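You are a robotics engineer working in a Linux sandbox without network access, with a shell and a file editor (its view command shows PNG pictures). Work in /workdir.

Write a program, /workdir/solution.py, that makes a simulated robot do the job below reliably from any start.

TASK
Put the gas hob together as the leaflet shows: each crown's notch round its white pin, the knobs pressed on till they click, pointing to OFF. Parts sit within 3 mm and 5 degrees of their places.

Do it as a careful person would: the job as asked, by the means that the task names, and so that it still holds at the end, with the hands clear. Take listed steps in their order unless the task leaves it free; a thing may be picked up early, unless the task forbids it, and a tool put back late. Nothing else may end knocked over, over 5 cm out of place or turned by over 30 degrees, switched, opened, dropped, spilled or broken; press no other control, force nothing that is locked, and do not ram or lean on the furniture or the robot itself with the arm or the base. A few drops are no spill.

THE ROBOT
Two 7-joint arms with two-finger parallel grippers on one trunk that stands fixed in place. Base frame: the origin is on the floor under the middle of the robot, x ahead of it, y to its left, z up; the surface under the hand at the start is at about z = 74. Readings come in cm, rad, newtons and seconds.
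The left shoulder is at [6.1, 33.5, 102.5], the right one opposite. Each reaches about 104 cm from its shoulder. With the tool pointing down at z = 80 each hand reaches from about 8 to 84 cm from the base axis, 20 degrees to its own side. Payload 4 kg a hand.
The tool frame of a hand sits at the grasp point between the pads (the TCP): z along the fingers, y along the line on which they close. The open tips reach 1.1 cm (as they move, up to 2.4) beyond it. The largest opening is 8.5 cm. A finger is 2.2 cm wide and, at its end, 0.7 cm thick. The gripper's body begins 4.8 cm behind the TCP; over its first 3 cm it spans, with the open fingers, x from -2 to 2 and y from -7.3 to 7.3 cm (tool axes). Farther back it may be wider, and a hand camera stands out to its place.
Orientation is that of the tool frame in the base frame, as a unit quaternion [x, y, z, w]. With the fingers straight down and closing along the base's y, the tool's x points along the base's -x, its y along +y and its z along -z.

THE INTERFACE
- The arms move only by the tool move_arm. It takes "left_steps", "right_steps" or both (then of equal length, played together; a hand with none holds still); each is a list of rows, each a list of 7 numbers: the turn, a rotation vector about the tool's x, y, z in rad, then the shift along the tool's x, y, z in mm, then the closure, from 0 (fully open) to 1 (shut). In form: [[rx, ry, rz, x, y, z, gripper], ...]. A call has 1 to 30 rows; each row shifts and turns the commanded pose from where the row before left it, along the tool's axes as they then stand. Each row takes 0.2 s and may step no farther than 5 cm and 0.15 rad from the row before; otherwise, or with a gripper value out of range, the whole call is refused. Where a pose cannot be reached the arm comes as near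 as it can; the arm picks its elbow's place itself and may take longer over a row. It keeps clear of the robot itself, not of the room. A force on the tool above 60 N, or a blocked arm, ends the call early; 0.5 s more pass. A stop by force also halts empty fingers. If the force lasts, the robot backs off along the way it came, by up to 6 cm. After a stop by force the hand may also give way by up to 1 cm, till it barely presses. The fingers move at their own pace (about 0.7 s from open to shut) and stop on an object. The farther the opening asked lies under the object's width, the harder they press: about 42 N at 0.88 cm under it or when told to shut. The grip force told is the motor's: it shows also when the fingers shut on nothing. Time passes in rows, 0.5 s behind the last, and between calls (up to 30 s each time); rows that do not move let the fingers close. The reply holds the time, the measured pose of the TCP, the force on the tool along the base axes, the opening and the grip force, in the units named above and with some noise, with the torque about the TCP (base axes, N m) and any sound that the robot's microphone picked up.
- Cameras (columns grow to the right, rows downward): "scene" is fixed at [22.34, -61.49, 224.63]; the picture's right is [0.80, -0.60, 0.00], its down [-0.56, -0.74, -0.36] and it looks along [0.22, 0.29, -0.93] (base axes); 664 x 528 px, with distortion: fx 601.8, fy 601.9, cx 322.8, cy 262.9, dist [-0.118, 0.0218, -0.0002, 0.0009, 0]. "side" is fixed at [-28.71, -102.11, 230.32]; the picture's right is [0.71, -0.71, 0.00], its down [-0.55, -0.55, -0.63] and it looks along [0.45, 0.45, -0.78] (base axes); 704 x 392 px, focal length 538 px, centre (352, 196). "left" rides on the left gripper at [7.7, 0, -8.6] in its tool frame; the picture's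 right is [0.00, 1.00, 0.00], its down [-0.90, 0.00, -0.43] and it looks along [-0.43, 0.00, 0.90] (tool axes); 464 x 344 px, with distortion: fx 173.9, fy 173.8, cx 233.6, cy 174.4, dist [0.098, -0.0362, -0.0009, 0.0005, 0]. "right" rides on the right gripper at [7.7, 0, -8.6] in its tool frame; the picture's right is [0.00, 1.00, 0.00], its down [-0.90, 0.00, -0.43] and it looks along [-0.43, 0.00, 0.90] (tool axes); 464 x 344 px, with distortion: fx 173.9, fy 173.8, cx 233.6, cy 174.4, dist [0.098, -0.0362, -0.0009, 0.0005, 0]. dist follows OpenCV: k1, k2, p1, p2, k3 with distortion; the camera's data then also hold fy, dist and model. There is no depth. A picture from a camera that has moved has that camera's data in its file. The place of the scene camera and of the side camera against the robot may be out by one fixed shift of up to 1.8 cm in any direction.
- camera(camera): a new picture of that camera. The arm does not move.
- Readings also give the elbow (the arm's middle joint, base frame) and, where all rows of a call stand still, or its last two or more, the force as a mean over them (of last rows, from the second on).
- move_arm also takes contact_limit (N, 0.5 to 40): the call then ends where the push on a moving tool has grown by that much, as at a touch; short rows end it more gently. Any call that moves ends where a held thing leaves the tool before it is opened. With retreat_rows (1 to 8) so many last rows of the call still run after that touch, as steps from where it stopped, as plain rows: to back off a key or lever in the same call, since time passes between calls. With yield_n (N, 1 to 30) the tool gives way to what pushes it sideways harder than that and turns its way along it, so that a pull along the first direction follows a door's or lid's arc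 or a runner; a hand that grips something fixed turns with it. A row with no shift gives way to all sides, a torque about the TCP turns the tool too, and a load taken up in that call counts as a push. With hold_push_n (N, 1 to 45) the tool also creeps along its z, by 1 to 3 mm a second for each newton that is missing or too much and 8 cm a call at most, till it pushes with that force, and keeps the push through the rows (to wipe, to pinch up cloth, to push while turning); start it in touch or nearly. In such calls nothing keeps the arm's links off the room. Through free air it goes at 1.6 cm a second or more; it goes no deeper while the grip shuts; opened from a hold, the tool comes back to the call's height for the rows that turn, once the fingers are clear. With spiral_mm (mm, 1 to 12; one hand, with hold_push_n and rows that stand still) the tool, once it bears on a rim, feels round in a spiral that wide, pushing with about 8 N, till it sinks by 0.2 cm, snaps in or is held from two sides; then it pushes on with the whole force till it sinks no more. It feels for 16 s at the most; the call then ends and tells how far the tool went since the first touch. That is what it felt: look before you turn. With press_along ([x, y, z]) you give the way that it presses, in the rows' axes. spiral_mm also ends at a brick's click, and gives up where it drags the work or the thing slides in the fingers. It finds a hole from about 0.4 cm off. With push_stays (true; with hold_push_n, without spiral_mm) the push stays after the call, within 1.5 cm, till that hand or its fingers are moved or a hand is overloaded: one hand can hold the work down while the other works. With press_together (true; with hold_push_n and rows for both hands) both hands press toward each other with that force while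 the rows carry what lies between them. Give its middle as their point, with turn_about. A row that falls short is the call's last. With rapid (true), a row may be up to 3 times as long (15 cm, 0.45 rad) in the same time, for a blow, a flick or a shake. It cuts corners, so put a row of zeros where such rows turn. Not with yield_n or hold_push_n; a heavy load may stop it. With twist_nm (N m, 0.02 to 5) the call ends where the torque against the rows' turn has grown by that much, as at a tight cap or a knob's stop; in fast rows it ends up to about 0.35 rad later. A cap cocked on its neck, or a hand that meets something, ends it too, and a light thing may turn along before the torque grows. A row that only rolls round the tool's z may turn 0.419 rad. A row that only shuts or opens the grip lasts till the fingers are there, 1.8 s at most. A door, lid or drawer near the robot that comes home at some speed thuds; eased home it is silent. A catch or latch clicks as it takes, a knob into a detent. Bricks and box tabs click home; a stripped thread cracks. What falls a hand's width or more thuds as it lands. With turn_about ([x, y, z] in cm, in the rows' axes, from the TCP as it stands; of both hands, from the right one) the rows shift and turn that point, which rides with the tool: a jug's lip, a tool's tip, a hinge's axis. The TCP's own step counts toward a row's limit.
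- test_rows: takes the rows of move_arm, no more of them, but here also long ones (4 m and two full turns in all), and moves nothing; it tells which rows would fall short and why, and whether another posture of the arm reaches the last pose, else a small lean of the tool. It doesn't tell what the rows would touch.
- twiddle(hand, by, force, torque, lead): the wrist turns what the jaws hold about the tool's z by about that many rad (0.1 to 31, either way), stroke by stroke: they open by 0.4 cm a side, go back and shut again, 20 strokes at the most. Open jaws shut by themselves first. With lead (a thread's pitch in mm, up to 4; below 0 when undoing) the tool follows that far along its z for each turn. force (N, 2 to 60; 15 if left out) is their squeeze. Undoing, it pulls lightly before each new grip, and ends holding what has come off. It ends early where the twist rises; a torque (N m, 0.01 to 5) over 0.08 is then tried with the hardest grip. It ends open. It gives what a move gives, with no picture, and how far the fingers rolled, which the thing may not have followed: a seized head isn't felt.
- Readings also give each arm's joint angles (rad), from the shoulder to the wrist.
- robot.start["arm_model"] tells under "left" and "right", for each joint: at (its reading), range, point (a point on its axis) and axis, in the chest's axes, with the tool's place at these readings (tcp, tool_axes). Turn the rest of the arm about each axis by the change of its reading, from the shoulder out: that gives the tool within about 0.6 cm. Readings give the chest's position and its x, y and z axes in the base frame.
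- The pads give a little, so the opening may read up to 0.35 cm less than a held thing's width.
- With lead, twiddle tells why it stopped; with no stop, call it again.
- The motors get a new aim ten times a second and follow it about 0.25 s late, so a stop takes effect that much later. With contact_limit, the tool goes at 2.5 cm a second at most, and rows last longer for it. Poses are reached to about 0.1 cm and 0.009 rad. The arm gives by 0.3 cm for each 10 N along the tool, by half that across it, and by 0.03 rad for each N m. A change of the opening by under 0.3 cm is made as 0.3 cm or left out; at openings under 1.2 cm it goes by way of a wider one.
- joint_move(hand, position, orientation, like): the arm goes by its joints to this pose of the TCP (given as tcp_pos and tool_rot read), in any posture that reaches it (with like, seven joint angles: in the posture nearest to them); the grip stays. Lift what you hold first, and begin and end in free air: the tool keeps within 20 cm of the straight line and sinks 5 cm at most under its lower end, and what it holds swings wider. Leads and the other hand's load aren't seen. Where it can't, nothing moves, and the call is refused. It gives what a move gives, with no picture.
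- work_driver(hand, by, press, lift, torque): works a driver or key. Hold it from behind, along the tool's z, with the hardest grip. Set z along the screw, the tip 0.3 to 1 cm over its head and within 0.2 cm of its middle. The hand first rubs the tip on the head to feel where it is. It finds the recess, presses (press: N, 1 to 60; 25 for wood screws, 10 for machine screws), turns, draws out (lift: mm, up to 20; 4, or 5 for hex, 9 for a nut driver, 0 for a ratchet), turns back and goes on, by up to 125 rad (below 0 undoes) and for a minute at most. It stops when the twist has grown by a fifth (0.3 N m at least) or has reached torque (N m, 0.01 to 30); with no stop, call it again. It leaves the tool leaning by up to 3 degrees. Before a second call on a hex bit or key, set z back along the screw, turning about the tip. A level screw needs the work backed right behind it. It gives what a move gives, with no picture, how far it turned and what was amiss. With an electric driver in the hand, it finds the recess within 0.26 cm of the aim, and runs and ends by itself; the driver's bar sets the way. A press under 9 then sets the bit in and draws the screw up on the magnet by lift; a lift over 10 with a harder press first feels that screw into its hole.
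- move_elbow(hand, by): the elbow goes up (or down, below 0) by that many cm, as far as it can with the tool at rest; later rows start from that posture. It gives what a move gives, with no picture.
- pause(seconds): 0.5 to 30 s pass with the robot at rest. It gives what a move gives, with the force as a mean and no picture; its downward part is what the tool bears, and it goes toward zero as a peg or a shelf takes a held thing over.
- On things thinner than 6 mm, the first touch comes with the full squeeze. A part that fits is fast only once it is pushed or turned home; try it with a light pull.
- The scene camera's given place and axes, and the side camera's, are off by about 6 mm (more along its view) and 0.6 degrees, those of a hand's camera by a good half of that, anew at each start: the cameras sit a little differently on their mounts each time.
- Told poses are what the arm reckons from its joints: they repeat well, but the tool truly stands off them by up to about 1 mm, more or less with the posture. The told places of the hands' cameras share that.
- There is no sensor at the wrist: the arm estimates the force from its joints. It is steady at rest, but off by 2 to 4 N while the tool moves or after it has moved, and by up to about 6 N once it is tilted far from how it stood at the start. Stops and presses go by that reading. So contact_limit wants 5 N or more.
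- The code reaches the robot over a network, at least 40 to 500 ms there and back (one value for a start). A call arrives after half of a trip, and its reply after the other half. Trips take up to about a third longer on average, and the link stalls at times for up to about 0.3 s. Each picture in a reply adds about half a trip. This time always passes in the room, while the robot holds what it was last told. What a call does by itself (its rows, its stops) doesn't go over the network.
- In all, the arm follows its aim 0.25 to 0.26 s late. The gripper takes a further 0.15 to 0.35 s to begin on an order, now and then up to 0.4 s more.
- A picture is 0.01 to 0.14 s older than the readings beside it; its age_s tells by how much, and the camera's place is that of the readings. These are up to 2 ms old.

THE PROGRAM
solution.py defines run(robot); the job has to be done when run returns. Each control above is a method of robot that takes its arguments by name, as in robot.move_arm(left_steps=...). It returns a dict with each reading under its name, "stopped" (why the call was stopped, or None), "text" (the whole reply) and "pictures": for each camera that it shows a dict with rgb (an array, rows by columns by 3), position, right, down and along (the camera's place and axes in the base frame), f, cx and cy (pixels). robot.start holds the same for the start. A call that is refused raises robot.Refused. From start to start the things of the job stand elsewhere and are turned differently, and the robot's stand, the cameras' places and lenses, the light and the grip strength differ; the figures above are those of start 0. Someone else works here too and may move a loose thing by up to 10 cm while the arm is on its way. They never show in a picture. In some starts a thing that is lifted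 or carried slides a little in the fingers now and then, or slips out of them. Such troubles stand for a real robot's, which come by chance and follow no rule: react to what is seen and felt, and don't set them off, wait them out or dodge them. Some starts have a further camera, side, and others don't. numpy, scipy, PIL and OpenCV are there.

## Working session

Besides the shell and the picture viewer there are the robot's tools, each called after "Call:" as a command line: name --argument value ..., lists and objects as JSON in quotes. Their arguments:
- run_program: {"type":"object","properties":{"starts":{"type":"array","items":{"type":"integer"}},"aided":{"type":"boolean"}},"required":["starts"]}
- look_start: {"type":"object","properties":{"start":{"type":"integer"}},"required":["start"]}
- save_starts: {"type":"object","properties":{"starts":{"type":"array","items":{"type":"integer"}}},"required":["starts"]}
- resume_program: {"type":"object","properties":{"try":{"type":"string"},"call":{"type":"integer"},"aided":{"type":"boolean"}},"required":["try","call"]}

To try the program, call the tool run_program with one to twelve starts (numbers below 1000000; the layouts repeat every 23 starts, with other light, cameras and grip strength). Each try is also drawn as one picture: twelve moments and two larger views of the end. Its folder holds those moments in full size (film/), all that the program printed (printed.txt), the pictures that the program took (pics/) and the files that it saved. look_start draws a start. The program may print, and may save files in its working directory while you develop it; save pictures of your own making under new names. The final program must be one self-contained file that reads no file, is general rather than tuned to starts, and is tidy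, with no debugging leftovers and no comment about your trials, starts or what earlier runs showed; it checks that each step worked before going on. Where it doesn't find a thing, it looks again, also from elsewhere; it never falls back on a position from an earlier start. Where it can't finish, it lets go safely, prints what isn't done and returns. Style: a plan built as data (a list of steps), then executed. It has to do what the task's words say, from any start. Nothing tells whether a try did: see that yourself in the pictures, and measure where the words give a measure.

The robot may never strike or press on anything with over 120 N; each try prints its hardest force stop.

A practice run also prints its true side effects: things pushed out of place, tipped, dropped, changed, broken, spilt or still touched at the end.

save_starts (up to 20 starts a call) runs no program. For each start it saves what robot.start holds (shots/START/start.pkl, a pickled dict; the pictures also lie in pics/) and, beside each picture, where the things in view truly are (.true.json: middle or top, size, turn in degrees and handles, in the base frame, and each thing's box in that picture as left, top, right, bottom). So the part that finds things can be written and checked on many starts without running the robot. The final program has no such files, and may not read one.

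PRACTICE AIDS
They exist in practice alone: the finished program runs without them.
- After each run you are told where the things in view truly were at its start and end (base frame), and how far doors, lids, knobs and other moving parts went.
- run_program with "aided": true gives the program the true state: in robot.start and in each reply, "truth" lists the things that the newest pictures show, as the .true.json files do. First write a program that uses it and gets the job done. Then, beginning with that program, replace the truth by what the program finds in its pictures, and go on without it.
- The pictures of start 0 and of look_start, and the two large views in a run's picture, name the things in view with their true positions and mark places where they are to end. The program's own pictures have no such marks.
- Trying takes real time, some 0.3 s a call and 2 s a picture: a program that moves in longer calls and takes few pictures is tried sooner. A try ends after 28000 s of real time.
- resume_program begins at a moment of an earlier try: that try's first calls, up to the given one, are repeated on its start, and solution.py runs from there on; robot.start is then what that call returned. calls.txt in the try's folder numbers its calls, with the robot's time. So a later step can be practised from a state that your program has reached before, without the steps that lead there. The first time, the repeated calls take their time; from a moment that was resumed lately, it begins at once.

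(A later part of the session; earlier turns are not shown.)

```bash
cd /workdir; sed -n '/^> do large crown/,$p' runs/009_start3/trace.txt | head -36 | cut -c1-300;  for s in 0 1 2 3; do echo == $s; grep -E "^< (regard|seat_part|inspect)|^! " runs/009_start$s/trace.txt | sed 's/in hand.*truth/truth/; s/< regard ([^)]*) held/R/; s/cpu.*//; s/< seat_part/   S/; s/< inspect/   I/; s/\[[^]]*\] yaw/yaw/g' | grep -v "^   S" | cut -c1-170 ; done
```

```text
> do large crown on the large burner
> locate large crown
  #54 move_arm left n=14  t 134.2 [56.09, 43.67, 81.55] F [-1.3, 0.2, 0.4] op 8.51 0.0 q [-0.38, 0.65, -0.25, 1.86, 0.41, 0.43, -0.42] 
  #55 camera left pic 19
> take_in view [61.229 45.024] 16
< take_in [<bezel [56.62 34.85 73.95] yaw -1.8 tilt 0.0 s 1.00>, <large crown [61.17 45.06 73.95] yaw 59.8 tilt 0.0 s 0.61>]  cpu 0.1
< locate <large crown [61.17 45.06 73.95] yaw 59.8 tilt 0.0 s 0.61> truth [61.2, 45.1, 74.8] yaw 150.0 tilt 0 ERR [-0.03 -0.04 -0.05] dyaw -0.2 cpu 0.2
> choose <large crown [61.17 45.06 73.95] yaw 59.8 tilt 0.0 s 0.61> large crown on the large burner
< choose <left cost 0.23 final False w 6.0 lean -0 pick [61.2 45.1 76.1] yaw 90 put [60.1 14.  78.5] yaw -60>  cpu 1.7
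> pick <large crown [61.17 45.06 73.95] yaw 59.8 tilt 0.0 s 0.61> <left cost 0.23 final False w 6.0 lean -0 pick [61.2 45.1 76.1] yaw 90 put [60.1 14.  78.5] yaw -60>
  #56 move_arm left n=16  t 140.7 [61.18, 45.11, 81.17] F [-1.7, 0.0, -0.8] op 8.51 0.0 q [-0.19, 0.84, 0.04, 1.37, -0.03, 0.94, -1.34] 
  #57 camera left pic 20
  #58 move_arm left n=1  t 142.7 [61.18, 45.12, 81.21] F [-1.7, 0.0, -0.7] op 7.23 0.0 q [-0.19, 0.83, 0.04, 1.37, -0.03, 0.94, -1.34] 
  #59 move_arm left n=16 {'contact_limit': 8.0} t 146.7 [61.14, 45.15, 76.01] F [0.0, 1.0, 1.0] op 7.23 0.1 q [-0.2, 0.91, 0.04, 1.4, -0.04, 0.83, -1.32] 
  #60 move_arm left n=1  t 148.7 [61.14, 45.16, 76.04] F [0.6, 0.2, 0.8] op 5.97 40.2 q [-0.2, 0.91, 0.04, 1.4, -0.04, 0.83, -1.31] 
< pick   cpu 0.1
> set_down left ([60.06 14.03 76.35] yaw -90.00)
  #61 move_arm left n=28  t 155.2 [60.2, 13.96, 82.23] F [-0.5, 0.8, -0.3] op 5.97 40.8 q [0.04, 0.93, -0.6, 1.31, 0.53, 1.07, 0.34] 
  #62 move_arm left n=2  t 156.4 [60.21, 13.98, 80.14] F [-0.2, 0.5, -1.4] op 5.97 39.9 q [0.04, 0.96, -0.58, 1.32, 0.55, 1.02, 0.33] 
  #63 move_arm left n=11 {'contact_limit': 6.0} t 159.0 [60.05, 14.05, 78.46] F [1.0, 0.1, 1.4] op 5.97 40.7 q [0.05, 0.97, -0.57, 1.34, 0.56, 0.99, 0.33] stopped in row 9 (left hand): TOUCH
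> let_go left
  #64 move_arm left n=1  t 160.4 [60.04, 14.05, 78.45] F [0.7, 0.1, 1.2] op 7.19 0.0 q [0.05, 0.97, -0.57, 1.34, 0.56, 0.99, 0.33] 
  #65 move_arm left n=5  t 162.3 [60.06, 14.06, 81.21] F [-0.1, 0.6, 0.8] op 7.19 0.1 q [0.04, 0.94, -0.58, 1.32, 0.54, 1.04, 0.35] 
< let_go <large crown [60.05 14.06 76.35] yaw -90.4 tilt 0.1 s 1.00> truth [60.3, 13.9, 76.4] yaw 5.0 tilt 35 ERR [-0.25  0.16  0.75] dyaw -5.4 cpu 0.0
< set_down <large crown [60.05 14.06 76.35] yaw -90.4 tilt 0.1 s 1.00> truth [60.3, 13.9, 76.4] yaw 5.0 tilt 35 ERR [-0.25  0.16  0.75] dyaw -5.4 cpu 0.1
> locate large crown
  #66 move_arm left n=11  t 165.4 [54.9, 15.36, 83.86] F [0.1, -2.0, 0.0] op 8.48 0.1 q [0.15, 0.62, -0.31, 1.82, 0.43, 0.51, -0.47] 
  #67 camera left pic 21
> take_in view [60.048 14.059] 16
< take_in [<pan support [72.95 16.65 73.95] yaw 80.9 tilt 0.0 s 0.79>, <pan support [53.89 20.36 73.95] yaw 0.1 tilt 0.0 s 0.65>]  cpu 0.4
> search large crown
  #68 move_arm left n=16  t 170.4 [21.85, 57.95, 104.2] F [0.8, -0.2, -0.4] op 8.48 0.0 q [-1.02, -0.01, -0.01, 1.89, 0.01, 1.26, 1.0] 
  #69 camera scene pic 22
> take_in view [65.054 -9.97 ] 70
< take_in [<pan support [73.04 16.69 73.95] yaw 80.9 tilt 0.0 s 1.00>, <large cap [ 63.95 -64.91  73.95] yaw 0.9 tilt 0.0 s 1.00>, <medium cap [ 85.44 -59.93  73.95] yaw 1.0 tilt 0.0 s 1.00>, <small cap [ 62.28 -56.49  73.95] yaw -0.6 tilt 0.0 s 1.00>, <knob [ 65.94 -39.83  73.95] yaw 73.7 tilt 0.0 
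< search   cpu 1.2
== 0
R <medium crown yaw -180.0 tilt 3.4 s 0.81> truth yaw -90.0 tilt 0 ERR [-0.12  0.01 -0.3 ] dyaw 0.0 
   I <medium crown yaw 180.0 tilt 1.2 s 0.73> truth yaw -90.0 tilt 0 ERR [-0.03  0.01 -0.02] dyaw -0.0 
R <small crown yaw -179.9 tilt 1.4 s 0.79> truth yaw -95.0 tilt 1 ERR [-0.02  0.07 -0.16] dyaw 5.1 
   I <small crown yaw 174.8 tilt 0.7 s 0.77> truth yaw -95.0 tilt 0 ERR [-0.02  0.03 -0.03] dyaw -0.2 
! set_down: the large crown has slipped out of the fingers
R <large crown yaw -179.9 tilt 0.2 s 0.70> truth yaw -90.0 tilt 0 ERR [ 0.04  0.05 -0.06] dyaw 0.1 
   I <large crown yaw 179.9 tilt 0.7 s 0.64> truth yaw -90.0 tilt 0 ERR [-0.01  0.02 -0.04] dyaw -0.1 
R <medium cap yaw 15.1 tilt 0.2 s 0.75> truth yaw -175.0 tilt 0 ERR [-0.05 -0.   -0.13] dyaw  
   I <medium cap yaw -0.3 tilt 0.4 s 0.98> truth yaw -176.0 tilt 0 ERR [-0.08  0.1   0.42] dyaw  
R <small cap yaw 30.1 tilt 0.2 s 0.67> truth yaw -61.0 tilt 0 ERR [-0.08 -0.06 -0.11] dyaw  
   I <small cap yaw -0.2 tilt 0.3 s 0.39> truth yaw -61.0 tilt 0 ERR [0.01 0.1  0.18] dyaw  
R <large cap yaw 0.1 tilt 0.3 s 0.80> truth yaw 47.0 tilt 0 ERR [-0.03  0.03 -0.1 ] dyaw  
   I <large cap yaw -0.4 tilt 0.1 s 1.00> truth yaw 47.0 tilt 0 ERR [-0.04  0.06  0.2 ] dyaw  
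R <pan support yaw 179.6 tilt 0.3 s 0.90> truth yaw 0.0 tilt 0 ERR [ 0.02  0.03 -0.15] dyaw -0.4 
   I <pan support yaw 0.4 tilt 0.0 s 0.89> truth yaw 0.0 tilt 0 ERR [ 0.04 -0.04 -0.2 ] dyaw 0.4 
! seat_part: the pan support has slipped out of the fingers
R <pan support yaw -179.9 tilt 0.4 s 0.90> truth yaw -90.0 tilt 0 ERR [-0.01 -0.08 -0.17] dyaw 0.1 
   I <pan support yaw 0.2 tilt 0.0 s 0.91> truth yaw -90.0 tilt 0 ERR [-0.01 -0.06 -0.2 ] dyaw 0.2 
R <pan support yaw 179.9 tilt 2.1 s 0.89> truth yaw 180.0 tilt 2 ERR [-0.01 -0.03 -0.16] dyaw -0.1 
   I <pan support yaw -0.1 tilt 0.3 s 0.88> truth yaw 180.0 tilt 0 ERR [ 0.07  0.03 -0.2 ] dyaw -0.1 
R <bezel yaw 14.8 tilt 0.6 s 0.79> truth yaw -119.0 tilt 0 ERR [-0.13 -0.06 -0.15] dyaw  
   I <bezel yaw 0.5 tilt 0.7 s 0.86> truth yaw -120.0 tilt 0 ERR [ 0.02  0.02 -0.03] dyaw  
R <bezel yaw -15.1 tilt 1.6 s 0.77> truth yaw -112.0 tilt 0 ERR [ 0.05  0.03 -0.06] dyaw  
   I <bezel yaw -0.3 tilt 0.5 s 0.94> truth yaw -112.0 tilt 0 ERR [ 0.04  0.04 -0.01] dyaw  
R <bezel yaw -0.1 tilt 0.9 s 0.87> truth yaw -9.0 tilt 0 ERR [ 0.   -0.09 -0.1 ] dyaw  
   I <bezel yaw 0.4 tilt 0.5 s 0.88> truth yaw -9.0 tilt 0 ERR [ 0.03 -0.02 -0.01] dyaw  
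R <knob yaw 0.1 tilt 0.6 s 0.85> truth yaw -90.0 tilt 0 ERR [-0.06  0.   -0.17] dyaw 0.1 
   I <knob yaw 0.0 tilt 0.3 s 0.98> truth yaw -90.0 tilt 0 ERR [ 0.02 -0.01 -0.07] dyaw 0.0 
R <knob yaw 0.3 tilt 0.9 s 0.80> truth yaw -89.0 tilt 0 ERR [-0.08 -0.04 -0.2 ] dyaw -0.7 
   I <knob yaw -0.8 tilt 0.7 s 0.99> truth yaw -90.0 tilt 0 ERR [ 0.04 -0.03 -0.08] dyaw -0.8 
R <knob yaw 0.2 tilt 0.3 s 0.84> truth yaw -90.0 tilt 1 ERR [-0.03 -0.01 -0.14] dyaw 0.2 
   I <knob yaw -0.5 tilt 0.1 s 0.96> truth yaw -90.0 tilt 0 ERR [ 0.04 -0.01 -0.07] dyaw -0.5 
== 1
R <medium crown yaw -180.0 tilt 3.5 s 0.87> truth yaw -90.0 tilt 0 ERR [-0.09 -0.09 -0.18] dyaw 0.0 
   I <medium crown yaw -174.7 tilt 0.6 s 0.60> truth yaw -85.0 tilt 0 ERR [ 0.03 -0.03  0.1 ] dyaw 0.3 
R <small crown yaw -179.8 tilt 0.8 s 0.74> truth yaw -93.0 tilt 0 ERR [ 0.05 -0.1  -0.11] dyaw 3.2 
   I <small crown yaw 175.5 tilt 0.4 s 0.69> truth yaw -94.0 tilt 0 ERR [-0.06 -0.12  0.05] dyaw -0.5 
R <large crown yaw 179.8 tilt 4.0 s 0.52> truth yaw -90.0 tilt 0 ERR [-0.14  0.07 -0.28] dyaw -0.2 
   I <large crown yaw -177.8 tilt 0.7 s 0.67> truth yaw -88.0 tilt 0 ERR [-0.   -0.05  0.08] dyaw 0.2 
R <medium cap yaw 29.8 tilt 0.3 s 0.70> truth yaw -145.0 tilt 0 ERR [ 0.05  0.01 -0.01] dyaw  
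   I <medium cap yaw -0.1 tilt 0.1 s 1.00> truth yaw -145.0 tilt 0 ERR [-0.05 -0.19  0.5 ] dyaw  
R <small cap yaw 29.6 tilt 0.2 s 0.82> truth yaw -139.0 tilt 0 ERR [ 0.01 -0.03 -0.07] dyaw  
   I <small cap yaw -0.5 tilt 0.0 s 0.38> truth yaw -138.0 tilt 0 ERR [0.13 0.   0.3 ] dyaw  
R <large cap yaw 14.7 tilt 0.4 s 0.76> truth yaw 36.0 tilt 1 ERR [-0.01  0.02  0.  ] dyaw  
   I <large cap yaw -0.3 tilt 0.1 s 1.00> truth yaw 36.0 tilt 0 ERR [-0.07 -0.08  0.3 ] dyaw  
R <pan support yaw 179.4 tilt 0.2 s 0.91> truth yaw -90.0 tilt 0 ERR [ 0.03 -0.09 -0.09] dyaw -0.6 
   I <pan support yaw -0.0 tilt 0.4 s 0.89> truth yaw -90.0 tilt 0 ERR [ 0.07 -0.05 -0.1 ] dyaw -0.0 
R <pan support yaw 0.2 tilt 0.4 s 0.86> truth yaw -90.0 tilt 0 ERR [-0.02 -0.05 -0.06] dyaw 0.2 
   I <pan support yaw -0.7 tilt 0.4 s 0.91> truth yaw -90.0 tilt 0 ERR [ 0.05 -0.09 -0.09] dyaw -0.7 
R <pan support yaw 179.9 tilt 0.2 s 0.85> truth yaw 180.0 tilt 0 ERR [-0.01 -0.01 -0.06] dyaw -0.1 
   I <pan support yaw -0.2 tilt 0.4 s 0.88> truth yaw 180.0 tilt 0 ERR [ 0.08 -0.02 -0.16] dyaw -0.2 
R <bezel yaw -30.2 tilt 2.4 s 0.86> truth yaw -13.0 tilt 0 ERR [-0.06 -0.12  0.12] dyaw  
   I <bezel yaw 0.3 tilt 0.6 s 0.78> truth yaw -14.0 tilt 0 ERR [ 0.02 -0.1   0.16] dyaw  
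R <bezel yaw 29.7 tilt 1.1 s 0.89> truth yaw 25.0 tilt 0 ERR [-0.04  0.03  0.02] dyaw  
   I <bezel yaw -0.0 tilt 0.7 s 0.87> truth yaw 26.0 tilt 0 ERR [ 0.04 -0.06  0.13] dyaw  
R <bezel yaw 15.1 tilt 0.8 s 0.78> truth yaw 49.0 tilt 0 ERR [-0.05 -0.   -0.05] dyaw  
   I <bezel yaw -0.1 tilt 0.7 s 0.85> truth yaw 49.0 tilt 0 ERR [ 0.04 -0.05  0.1 ] dyaw  
R <knob yaw -0.4 tilt 0.4 s 0.82> truth yaw -90.0 tilt 0 ERR [-0.02 -0.02 -0.19] dyaw -0.4 
   I <knob yaw 0.1 tilt 0.3 s 0.92> truth yaw -90.0 tilt 0 ERR [ 0.05 -0.02 -0.01] dyaw 0.1 
R <knob yaw -0.4 tilt 0.6 s 0.83> truth yaw -90.0 tilt 0 ERR [-0.09 -0.   -0.09] dyaw -0.4 
   I <knob yaw 0.1 tilt 0.2 s 0.92> truth yaw -90.0 tilt 0 ERR [ 0.04 -0.06  0.02] dyaw 0.1 
R <knob yaw -0.4 tilt 11.6 s 0.65> truth yaw -90.0 tilt 0 ERR [ 0.64 -0.07  0.48] dyaw -0.4 
R <knob yaw -0.3 tilt 7.5 s 0.56> truth yaw -90.0 tilt 11 ERR [0.14 0.   0.08] dyaw -0.3 
! seat_part: the knob does not go down into its seat
R <knob yaw -0.3 tilt 0.7 s 0.84> truth yaw -90.0 tilt 0 ERR [-0.06  0.03 -0.14] dyaw -0.3 
   I <knob yaw 0.1 tilt 0.2 s 0.99> truth yaw -90.0 tilt 0 ERR [ 0.   -0.05  0.  ] dyaw 0.1 
== 2
R <medium crown yaw 179.8 tilt 4.2 s 0.49> truth yaw -90.0 tilt 0 ERR [-0.26 -0.05 -0.41] dyaw -0.2 
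   I <medium crown yaw -178.2 tilt 1.0 s 0.72> truth yaw -88.0 tilt 0 ERR [-0.04 -0.18  0.12] dyaw -0.2 
R <small crown yaw 179.8 tilt 1.0 s 0.77> truth yaw -90.0 tilt 0 ERR [-0.01 -0.08 -0.04] dyaw -0.2 
   I <small crown yaw -179.7 tilt 0.3 s 0.86> truth yaw -90.0 tilt 0 ERR [ 0.01 -0.17  0.09] dyaw 0.3 
R <large crown yaw -179.9 tilt 3.3 s 0.73> truth yaw -90.0 tilt 0 ERR [-0.05 -0.01 -0.21] dyaw 0.1 
   I <large crown yaw -179.9 tilt 0.9 s 0.65> truth yaw -90.0 tilt 0 ERR [-0.03 -0.04  0.03] dyaw 0.1 
R <medium cap yaw 30.0 tilt 0.3 s 0.56> truth yaw 111.0 tilt 0 ERR [ 0.03  0.04 -0.04] dyaw  
   I <medium cap yaw 0.3 tilt 0.1 s 1.00> truth yaw 111.0 tilt 0 ERR [ 0.02 -0.05  0.47] dyaw  
R <small cap yaw 29.9 tilt 0.3 s 0.75> truth yaw -132.0 tilt 0 ERR [-0.03 -0.02 -0.02] dyaw  
   I <small cap yaw -0.4 tilt 0.1 s 0.37> truth yaw -132.0 tilt 0 ERR [0.1  0.03 0.28] dyaw  
R <large cap yaw 14.8 tilt 0.3 s 0.76> truth yaw -91.0 tilt 0 ERR [-0.01 -0.04  0.02] dyaw  
   I <large cap yaw -0.1 tilt 0.1 s 1.00> truth yaw -90.0 tilt 0 ERR [-0.11 -0.05  0.29] dyaw  
R <pan support yaw 179.8 tilt 0.2 s 0.72> truth yaw -90.0 tilt 0 ERR [-0.02 -0.21 -0.09] dyaw -0.2 
   I <pan support yaw 0.3 tilt 0.3 s 0.89> truth yaw -90.0 tilt 0 ERR [ 0.03 -0.21 -0.16] dyaw 0.3 
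R <pan support yaw 0.4 tilt 2.4 s 0.75> truth yaw -90.0 tilt 0 ERR [-0.04 -0.12  0.07] dyaw 0.4 
   I <pan support yaw -0.1 tilt 0.2 s 0.91> truth yaw -90.0 tilt 0 ERR [ 0.02 -0.19 -0.16] dyaw -0.1 
R <pan support yaw 179.9 tilt 0.2 s 0.88> truth yaw -90.0 tilt 0 ERR [-0.04  0.01 -0.12] dyaw -0.1 
   I <pan support yaw 0.3 tilt 0.3 s 0.87> truth yaw -90.0 tilt 0 ERR [ 0.04  0.07 -0.16] dyaw 0.3 
R <bezel yaw -45.2 tilt 0.6 s 0.82> truth yaw -176.0 tilt 0 ERR [-0.08 -0.12  0.05] dyaw  
   I <bezel yaw 0.1 tilt 0.7 s 0.77> truth yaw -175.0 tilt 0 ERR [-0.02 -0.11  0.18] dyaw  
R <bezel yaw 29.8 tilt 0.2 s 0.82> truth yaw 4.0 tilt 0 ERR [-0.05  0.03 -0.04] dyaw  
   I <bezel yaw -0.1 tilt 0.6 s 0.83> truth yaw 4.0 tilt 0 ERR [0.02 0.03 0.18] dyaw  
R <bezel yaw 15.0 tilt 1.1 s 0.88> truth yaw -92.0 tilt 0 ERR [-0.05  0.    0.02] dyaw  
   I <bezel yaw 1.9 tilt 0.6 s 0.93> truth yaw -92.0 tilt 0 ERR [0.05 0.   0.09] dyaw  
R <knob yaw 0.0 tilt 0.3 s 0.79> truth yaw -90.0 tilt 0 ERR [-0.14 -0.15 -0.2 ] dyaw 0.0 
   I <knob yaw -1.6 tilt 0.4 s 0.83> truth yaw -90.0 tilt 0 ERR [-0.02 -0.16 -0.  ] dyaw -1.6 
R <knob yaw 0.1 tilt 1.0 s 0.79> truth yaw -90.0 tilt 0 ERR [-0.03  0.05 -0.17] dyaw 0.1 
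   I <knob yaw 0.8 tilt 0.3 s 0.96> truth yaw -90.0 tilt 0 ERR [ 0.   -0.03 -0.01] dyaw 0.8 
R <knob yaw -0.1 tilt 0.6 s 0.82> truth yaw -90.0 tilt 0 ERR [-0.03 -0.05 -0.17] dyaw -0.1 
   I <knob yaw 0.5 tilt 0.1 s 0.98> truth yaw -90.0 tilt 0 ERR [ 0.01 -0.01 -0.01] dyaw 0.5 
== 3
R <medium crown yaw 179.9 tilt 3.6 s 0.70> truth yaw -90.0 tilt 1 ERR [-0.06  0.15 -0.45] dyaw -0.1 
R <medium crown yaw -179.7 tilt 0.5 s 0.78> truth yaw -90.0 tilt 4 ERR [-0.01  0.13 -0.47] dyaw 0.3 
   I <medium crown yaw 179.7 tilt 1.1 s 0.73> truth yaw -90.0 tilt 0 ERR [0.03 0.01 0.02] dyaw -0.3 
R <small crown yaw -179.6 tilt 0.6 s 0.74> truth yaw -89.0 tilt 0 ERR [ 0.06  0.   -0.16] dyaw -0.6 
   I <small crown yaw -179.4 tilt 0.6 s 0.81> truth yaw -90.0 tilt 0 ERR [ 0.01  0.05 -0.04] dyaw 0.6 
! locate: no large crown is to be found
! locate: no large crown is to be found
! locate: no large crown is to be found
! locate: no large crown is to be found
! locate: no large crown is to be found
! locate: no large crown is to be found
! locate: no large crown is to be found
! do: the large crown on the large burner could not be done
```

```bash
cd /workdir; ls; wc -l src/*.py dev/*.py; cat dev/build.sh; cat src/a_models.py
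```

```text
__pycache__
dev
pics
runs
shots
solution.py
src
start0
   200 src/a_models.py
   352 src/b_vision.py
   215 src/c_motion.py
   428 src/d_job.py
    32 dev/ba0.py
    27 dev/e1.py
    47 dev/e2.py
   103 dev/fit0.py
    20 dev/grip.py
    79 dev/harness.py
     9 dev/hobs.py
    27 dev/lay.py
    30 dev/leaf.py
    38 dev/lib0.py
    47 dev/lib1.py
    20 dev/m_hob.py
    44 dev/m_parts.py
    14 dev/mont.py
    36 dev/rec.py
     4 dev/rect.py
  1195 dev/sol.py
    14 dev/summ.py
    14 dev/t1.py
    28 dev/t_hand.py
    38 dev/t_plan.py
    28 dev/t_scene.py
  3089 total
#!/bin/bash
# usage: dev/build.sh [clean | extra python line]
cd /workdir
cat src/a_models.py src/b_vision.py src/c_motion.py src/d_job.py > dev/sol.py
if [ "$1" = clean ]; then cp dev/sol.py solution.py; else cat dev/sol.py dev/harness.py > solution.py; echo "$1" >> solution.py; fi
python3 -m py_compile solution.py
"""Puts the gas hob together in the leaflet's order: crowns, caps, pan supports, bezels, knobs.

Everything is found by fitting the outlines of simple solid models to the pictures. Each part is
looked at from close by, gripped, measured in the fingers, lowered by touch and checked in its seat.
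Lengths are in cm, angles in rad, poses are 4 x 4 matrices.
"""
from dataclasses import dataclass
from functools import cache
from itertools import product

import cv2
import numpy as np
from scipy.ndimage import map_coordinates, maximum_filter, uniform_filter1d
from scipy.spatial.transform import Rotation

# ---------------------------------------------------------------------------------------- poses

FLIP = np.diag([1.0, -1.0, -1.0, 1.0])
inv = np.linalg.inv
norm = np.linalg.norm


def rigid(position, rotation=np.eye(3)):
    pose = np.eye(4)
    pose[:3, :3], pose[:3, 3] = rotation, position
    return pose


def level(x, y, z, yaw=0.0):
    c, s = np.cos(yaw), np.sin(yaw)
    return rigid((x, y, z), [[c, -s, 0], [s, c, 0], [0, 0, 1]])


def nudge(six):
    """The pose made of a shift and a rotation vector."""
    return rigid(six[:3], cv2.Rodrigues(np.array(six[3:], float))[0])


def raised(pose, by):
    return level(0, 0, by) @ pose


def carry(pose, points):
    """Points given in a pose's (or in many poses') axes, in the outer axes."""
    return points @ np.swapaxes(pose[..., :3, :3], -1, -2) + pose[..., None, :3, 3]


def yaw_of(pose):
    return np.arctan2(pose[..., 1, 0], pose[..., 0, 0])


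def tilt_of(pose):
    return np.arccos(np.clip(pose[2, 2], -1, 1))


def apart(a, b):
    return norm(a[:2, 3] - b[:2, 3])


def wrap(angle, period=2 * np.pi):
    return (angle + period / 2) % period - period / 2


def tool_pose(position, yaw, lean=0.0, roll=0.0):
    """Fingers down, the camera's side towards yaw, the tips leaning towards that side."""
    return rigid(position, Rotation.from_euler("ZYX", [yaw, -lean, roll]).as_matrix()) @ FLIP


# --------------------------------------------------------------------------------------- models
# A solid is a list of convex pieces, each an array of corners. A model is a list of layers, each
# a tone (how it stands out in a picture) and a solid.


def lathe(profile, sides=28):
    a = np.linspace(0, 2 * np.pi, sides, endpoint=False)
    return [np.concatenate([np.c_[r * np.cos(a), r * np.sin(a), np.full(sides, z)] for r, z in profile])]


def ring(inner, outer, bottom, top, sides=24):
    a = np.linspace(0, 2 * np.pi, sides + 1)
    return [np.array([(r * np.cos(b), r * np.sin(b), z)
                      for b, r, z in product(a[i:i + 2], (inner, outer), (bottom, top))]) for i in range(sides)]


def box(xs, ys, zs):
    return [np.array(list(product(xs, ys, zs)), float)]


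def placed(solid, *poses):
    return [carry(pose, piece) for pose in poses for piece in solid]


@dataclass(eq=False)
class Kind:
    name: str
    family: str
    radius: float
    height: float
    period: float  # the turn after which it is the same again, 0 if it is round
    model: list
    solid: list
    entry: float  # how far above its seat it begins to engage
    count: int = 1


def crown(size, radius):
    solid = ring(radius - 1.08, radius - 0.03, 0, 1.6)
    return Kind(f"{size} crown", "crown", radius, 1.6, 2 * np.pi, [("brass", solid)], solid, 1.4)


def cap(size, radius):
    solid = (lathe([(radius, 0.54), (radius, 1.22), (0.6 * radius, 1.35)])
             + lathe([(radius - 1.2, 0), (radius - 1.2, 0.54)]))
    return Kind(f"{size} cap", "cap", radius, 1.4, 0, [("dark", solid)], solid, 0.55)


def pan_support():
    quarter = (box((5.82, 6.58), (-6.58, 6.58), (1.35, 2.4))
               + placed(lathe([(0.37, 0), (0.37, 1.35)], 8), level(FOOT, FOOT, 0))
               + box((5.5, 6.55), (-0.32, 0.32), (2.4, 4.6))
               + box((1.66, 6.2), (-0.32, 0.32), (3.58, 4.6)))
    solid = placed(quarter, *[level(0, 0, 0, k * np.pi / 2) for k in range(4)])
    return Kind("pan support", "support", 6.6, 4.6, np.pi / 2, [("dark", solid)], solid, 0.45, 3)


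def bezel():
    face = ring(0.85, 2.03, 0.86, 0.87)
    return Kind("bezel", "bezel", 2.03, 0.9, 0, [("steel", face)], ring(0.85, 2.03, 0, 0.9, 12), 2.1, 3)


def knob():
    solid = lathe([(1.71, 0), (1.6, 1.54)]) + box((-1.5, 1.5), (-0.55, 0.55), (1.54, 2.87))
    mark = box((0.08, 1.36), (-0.18, 0.18), (2.87, 2.88))
    return Kind("knob", "knob", 1.7, 2.9, 2 * np.pi, [("dark", solid), ("light", mark)], solid, 1.25, 3)


# The hob's own axes: origin in the middle of its plate, x from the spindles towards OFF.
TABLE_HEIGHT = 74.0
PLATE_HEIGHT = 4.0
PLATE = (16.5, 17.5)
FOOT = 6.2
BURNERS = {"medium": (8.0, 8.5, 2.65), "small": (-7.8, 8.5, 2.3), "large": (8.0, -8.5, 3.0)}
SPINDLES = {"left": (-10.0, -3.6), "middle": (-6.2, -8.8), "right": (-10.0, -14.0)}
WORKTOP = ((-23.0, 48.0), (-66.0, 66.0))

CROWNS = {size: crown(size, burner[2]) for size, burner in BURNERS.items()}
CAPS = {size: cap(size, burner[2]) for size, burner in BURNERS.items()}
SUPPORT, BEZEL, KNOB = pan_support(), bezel(), knob()
KINDS = [*CROWNS.values(), *CAPS.values(), SUPPORT, BEZEL, KNOB]


def hob_models():
    at_spindles = [level(x, y, 0) for x, y in SPINDLES.values()]
    sockets, bases, bosses = [], [], []
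    for x, y, radius in BURNERS.values():
        corners = [level(x + dx, y + dy, 0) for dx, dy in product((-FOOT, FOOT), repeat=2)]
        sockets += placed(ring(0.56, 0.9, 0, 0.41, 12), *corners)
        bases += placed(lathe([(radius + 0.6, 0), (radius + 0.32, 0.6)]), level(x, y, 0))
        bosses += placed(lathe([(radius - 1.25, 1.45)]), level(x, y, 0))
        bosses += placed(lathe([(0.23, 2.0)], 8), level(x - radius + 0.2, y, 0))
    spindles = placed(lathe([(0.69, 0), (0.69, 0.7)], 16) + lathe([(0.26, 0.7), (0.26, 2.03)], 12), *at_spindles)
    dots = placed(placed(lathe([(0.21, 0)], 10), level(2.55, 0, 0)), *at_spindles)
    plate = box((-PLATE[0], PLATE[0]), (-PLATE[1], PLATE[1]), (-PLATE_HEIGHT, 0))
    return [("dark", sockets + bases), ("brass", spindles), ("red", dots)], plate + sockets + bases + bosses + spindles


HOB_MODEL, HOB_SOLID = hob_models()

# The leaflet's axes: origin in the middle of its lower edge, x away from the reader.
LEAFLET_WIDTH, LEAFLET_RISE = 42.0, np.array([14.2, 0.0, 26.8])
LEAFLET_SOLID = [piece for k in range(14) for piece in box((k - 1.0, 19), (-22, 22), (0, 2.0 * (k + 1)))]
# Its drawings: left, right, top and bottom as shares of the sheet, and how dark they are.
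LEAFLET_DRAWINGS = [(0.05, 0.22, 0.29, 0.46, 0.4), (0.30, 0.46, 0.29, 0.46, 0.2), (0.54, 0.70, 0.29, 0.46, 0.2),
                    (0.77, 0.95, 0.28, 0.47, 0.35), (0.05, 0.22, 0.73, 0.90, 0.3), (0.26, 0.48, 0.65, 0.94, 0.35),
                    (0.53, 0.70, 0.69, 0.86, 0.55), (0.75, 0.97, 0.65, 0.94, 0.55), (0.02, 0.32, 0.02, 0.09, 0.4)]

CAMERA_MOUNT = rigid((7.69, 0, -8.59), [[0, -0.9025, -0.4307], [1, 0, 0], [0, -0.4307, 0.9025]])
OPEN = 8.5
PAD = 1.1  # half a pad's width


def tip_reach(opening):
    """How far the finger tips stand beyond the TCP."""
    return np.sqrt(5.75 ** 2 - (opening / 2 - 0.55) ** 2) - 3.35


def finger_solid(opening):
    """Pads, fingers and their links in tool axes; the two pads come first."""
    h, t = opening / 2, tip_reach(opening)
    slabs = [(PAD, [(h, t), (h + 0.7, t), (h + 0.7, t - 3.8), (h, t - 3.8)]),
             (0.7, [(h + 0.7, t - 0.3), (h + 1.4, t - 1.8), (h + 1.4, t - 3.8), (h + 0.7, t - 3.8)]),
             (1.35, [(h, t - 3.8), (h + 1.5, t - 3.8), (h + 3.1, t - 5.3), (h + 3.1, t - 6.3), (h, t - 5.7)]),
             (2.0, [(h, t - 4.6), (h + 1.3, t - 4.6), (h + 1.4, t - 5.4), (2.0, -8.8), (0.6, -8.4)]),
             (1.4, [(h + 2, t - 5.1), (h + 3.2, t - 5.1), (7.3, -9.5), (5.0, -10.0)])]
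    return [np.array([(x, side * y, z) for x in (-half, half) for y, z in corners])
            for half, corners in slabs for side in (-1, 1)]


PALM_SOLID = (lathe([(4.2, -6.8), (4.2, -14)], 12) + lathe([(5.0, -14), (5.0, -24)], 12)
              + box((4, 10.8), (-2.8, 2.8), (-7.2, -13)) + box((4, 11.5), (-5, 5), (-16, -22)))
```

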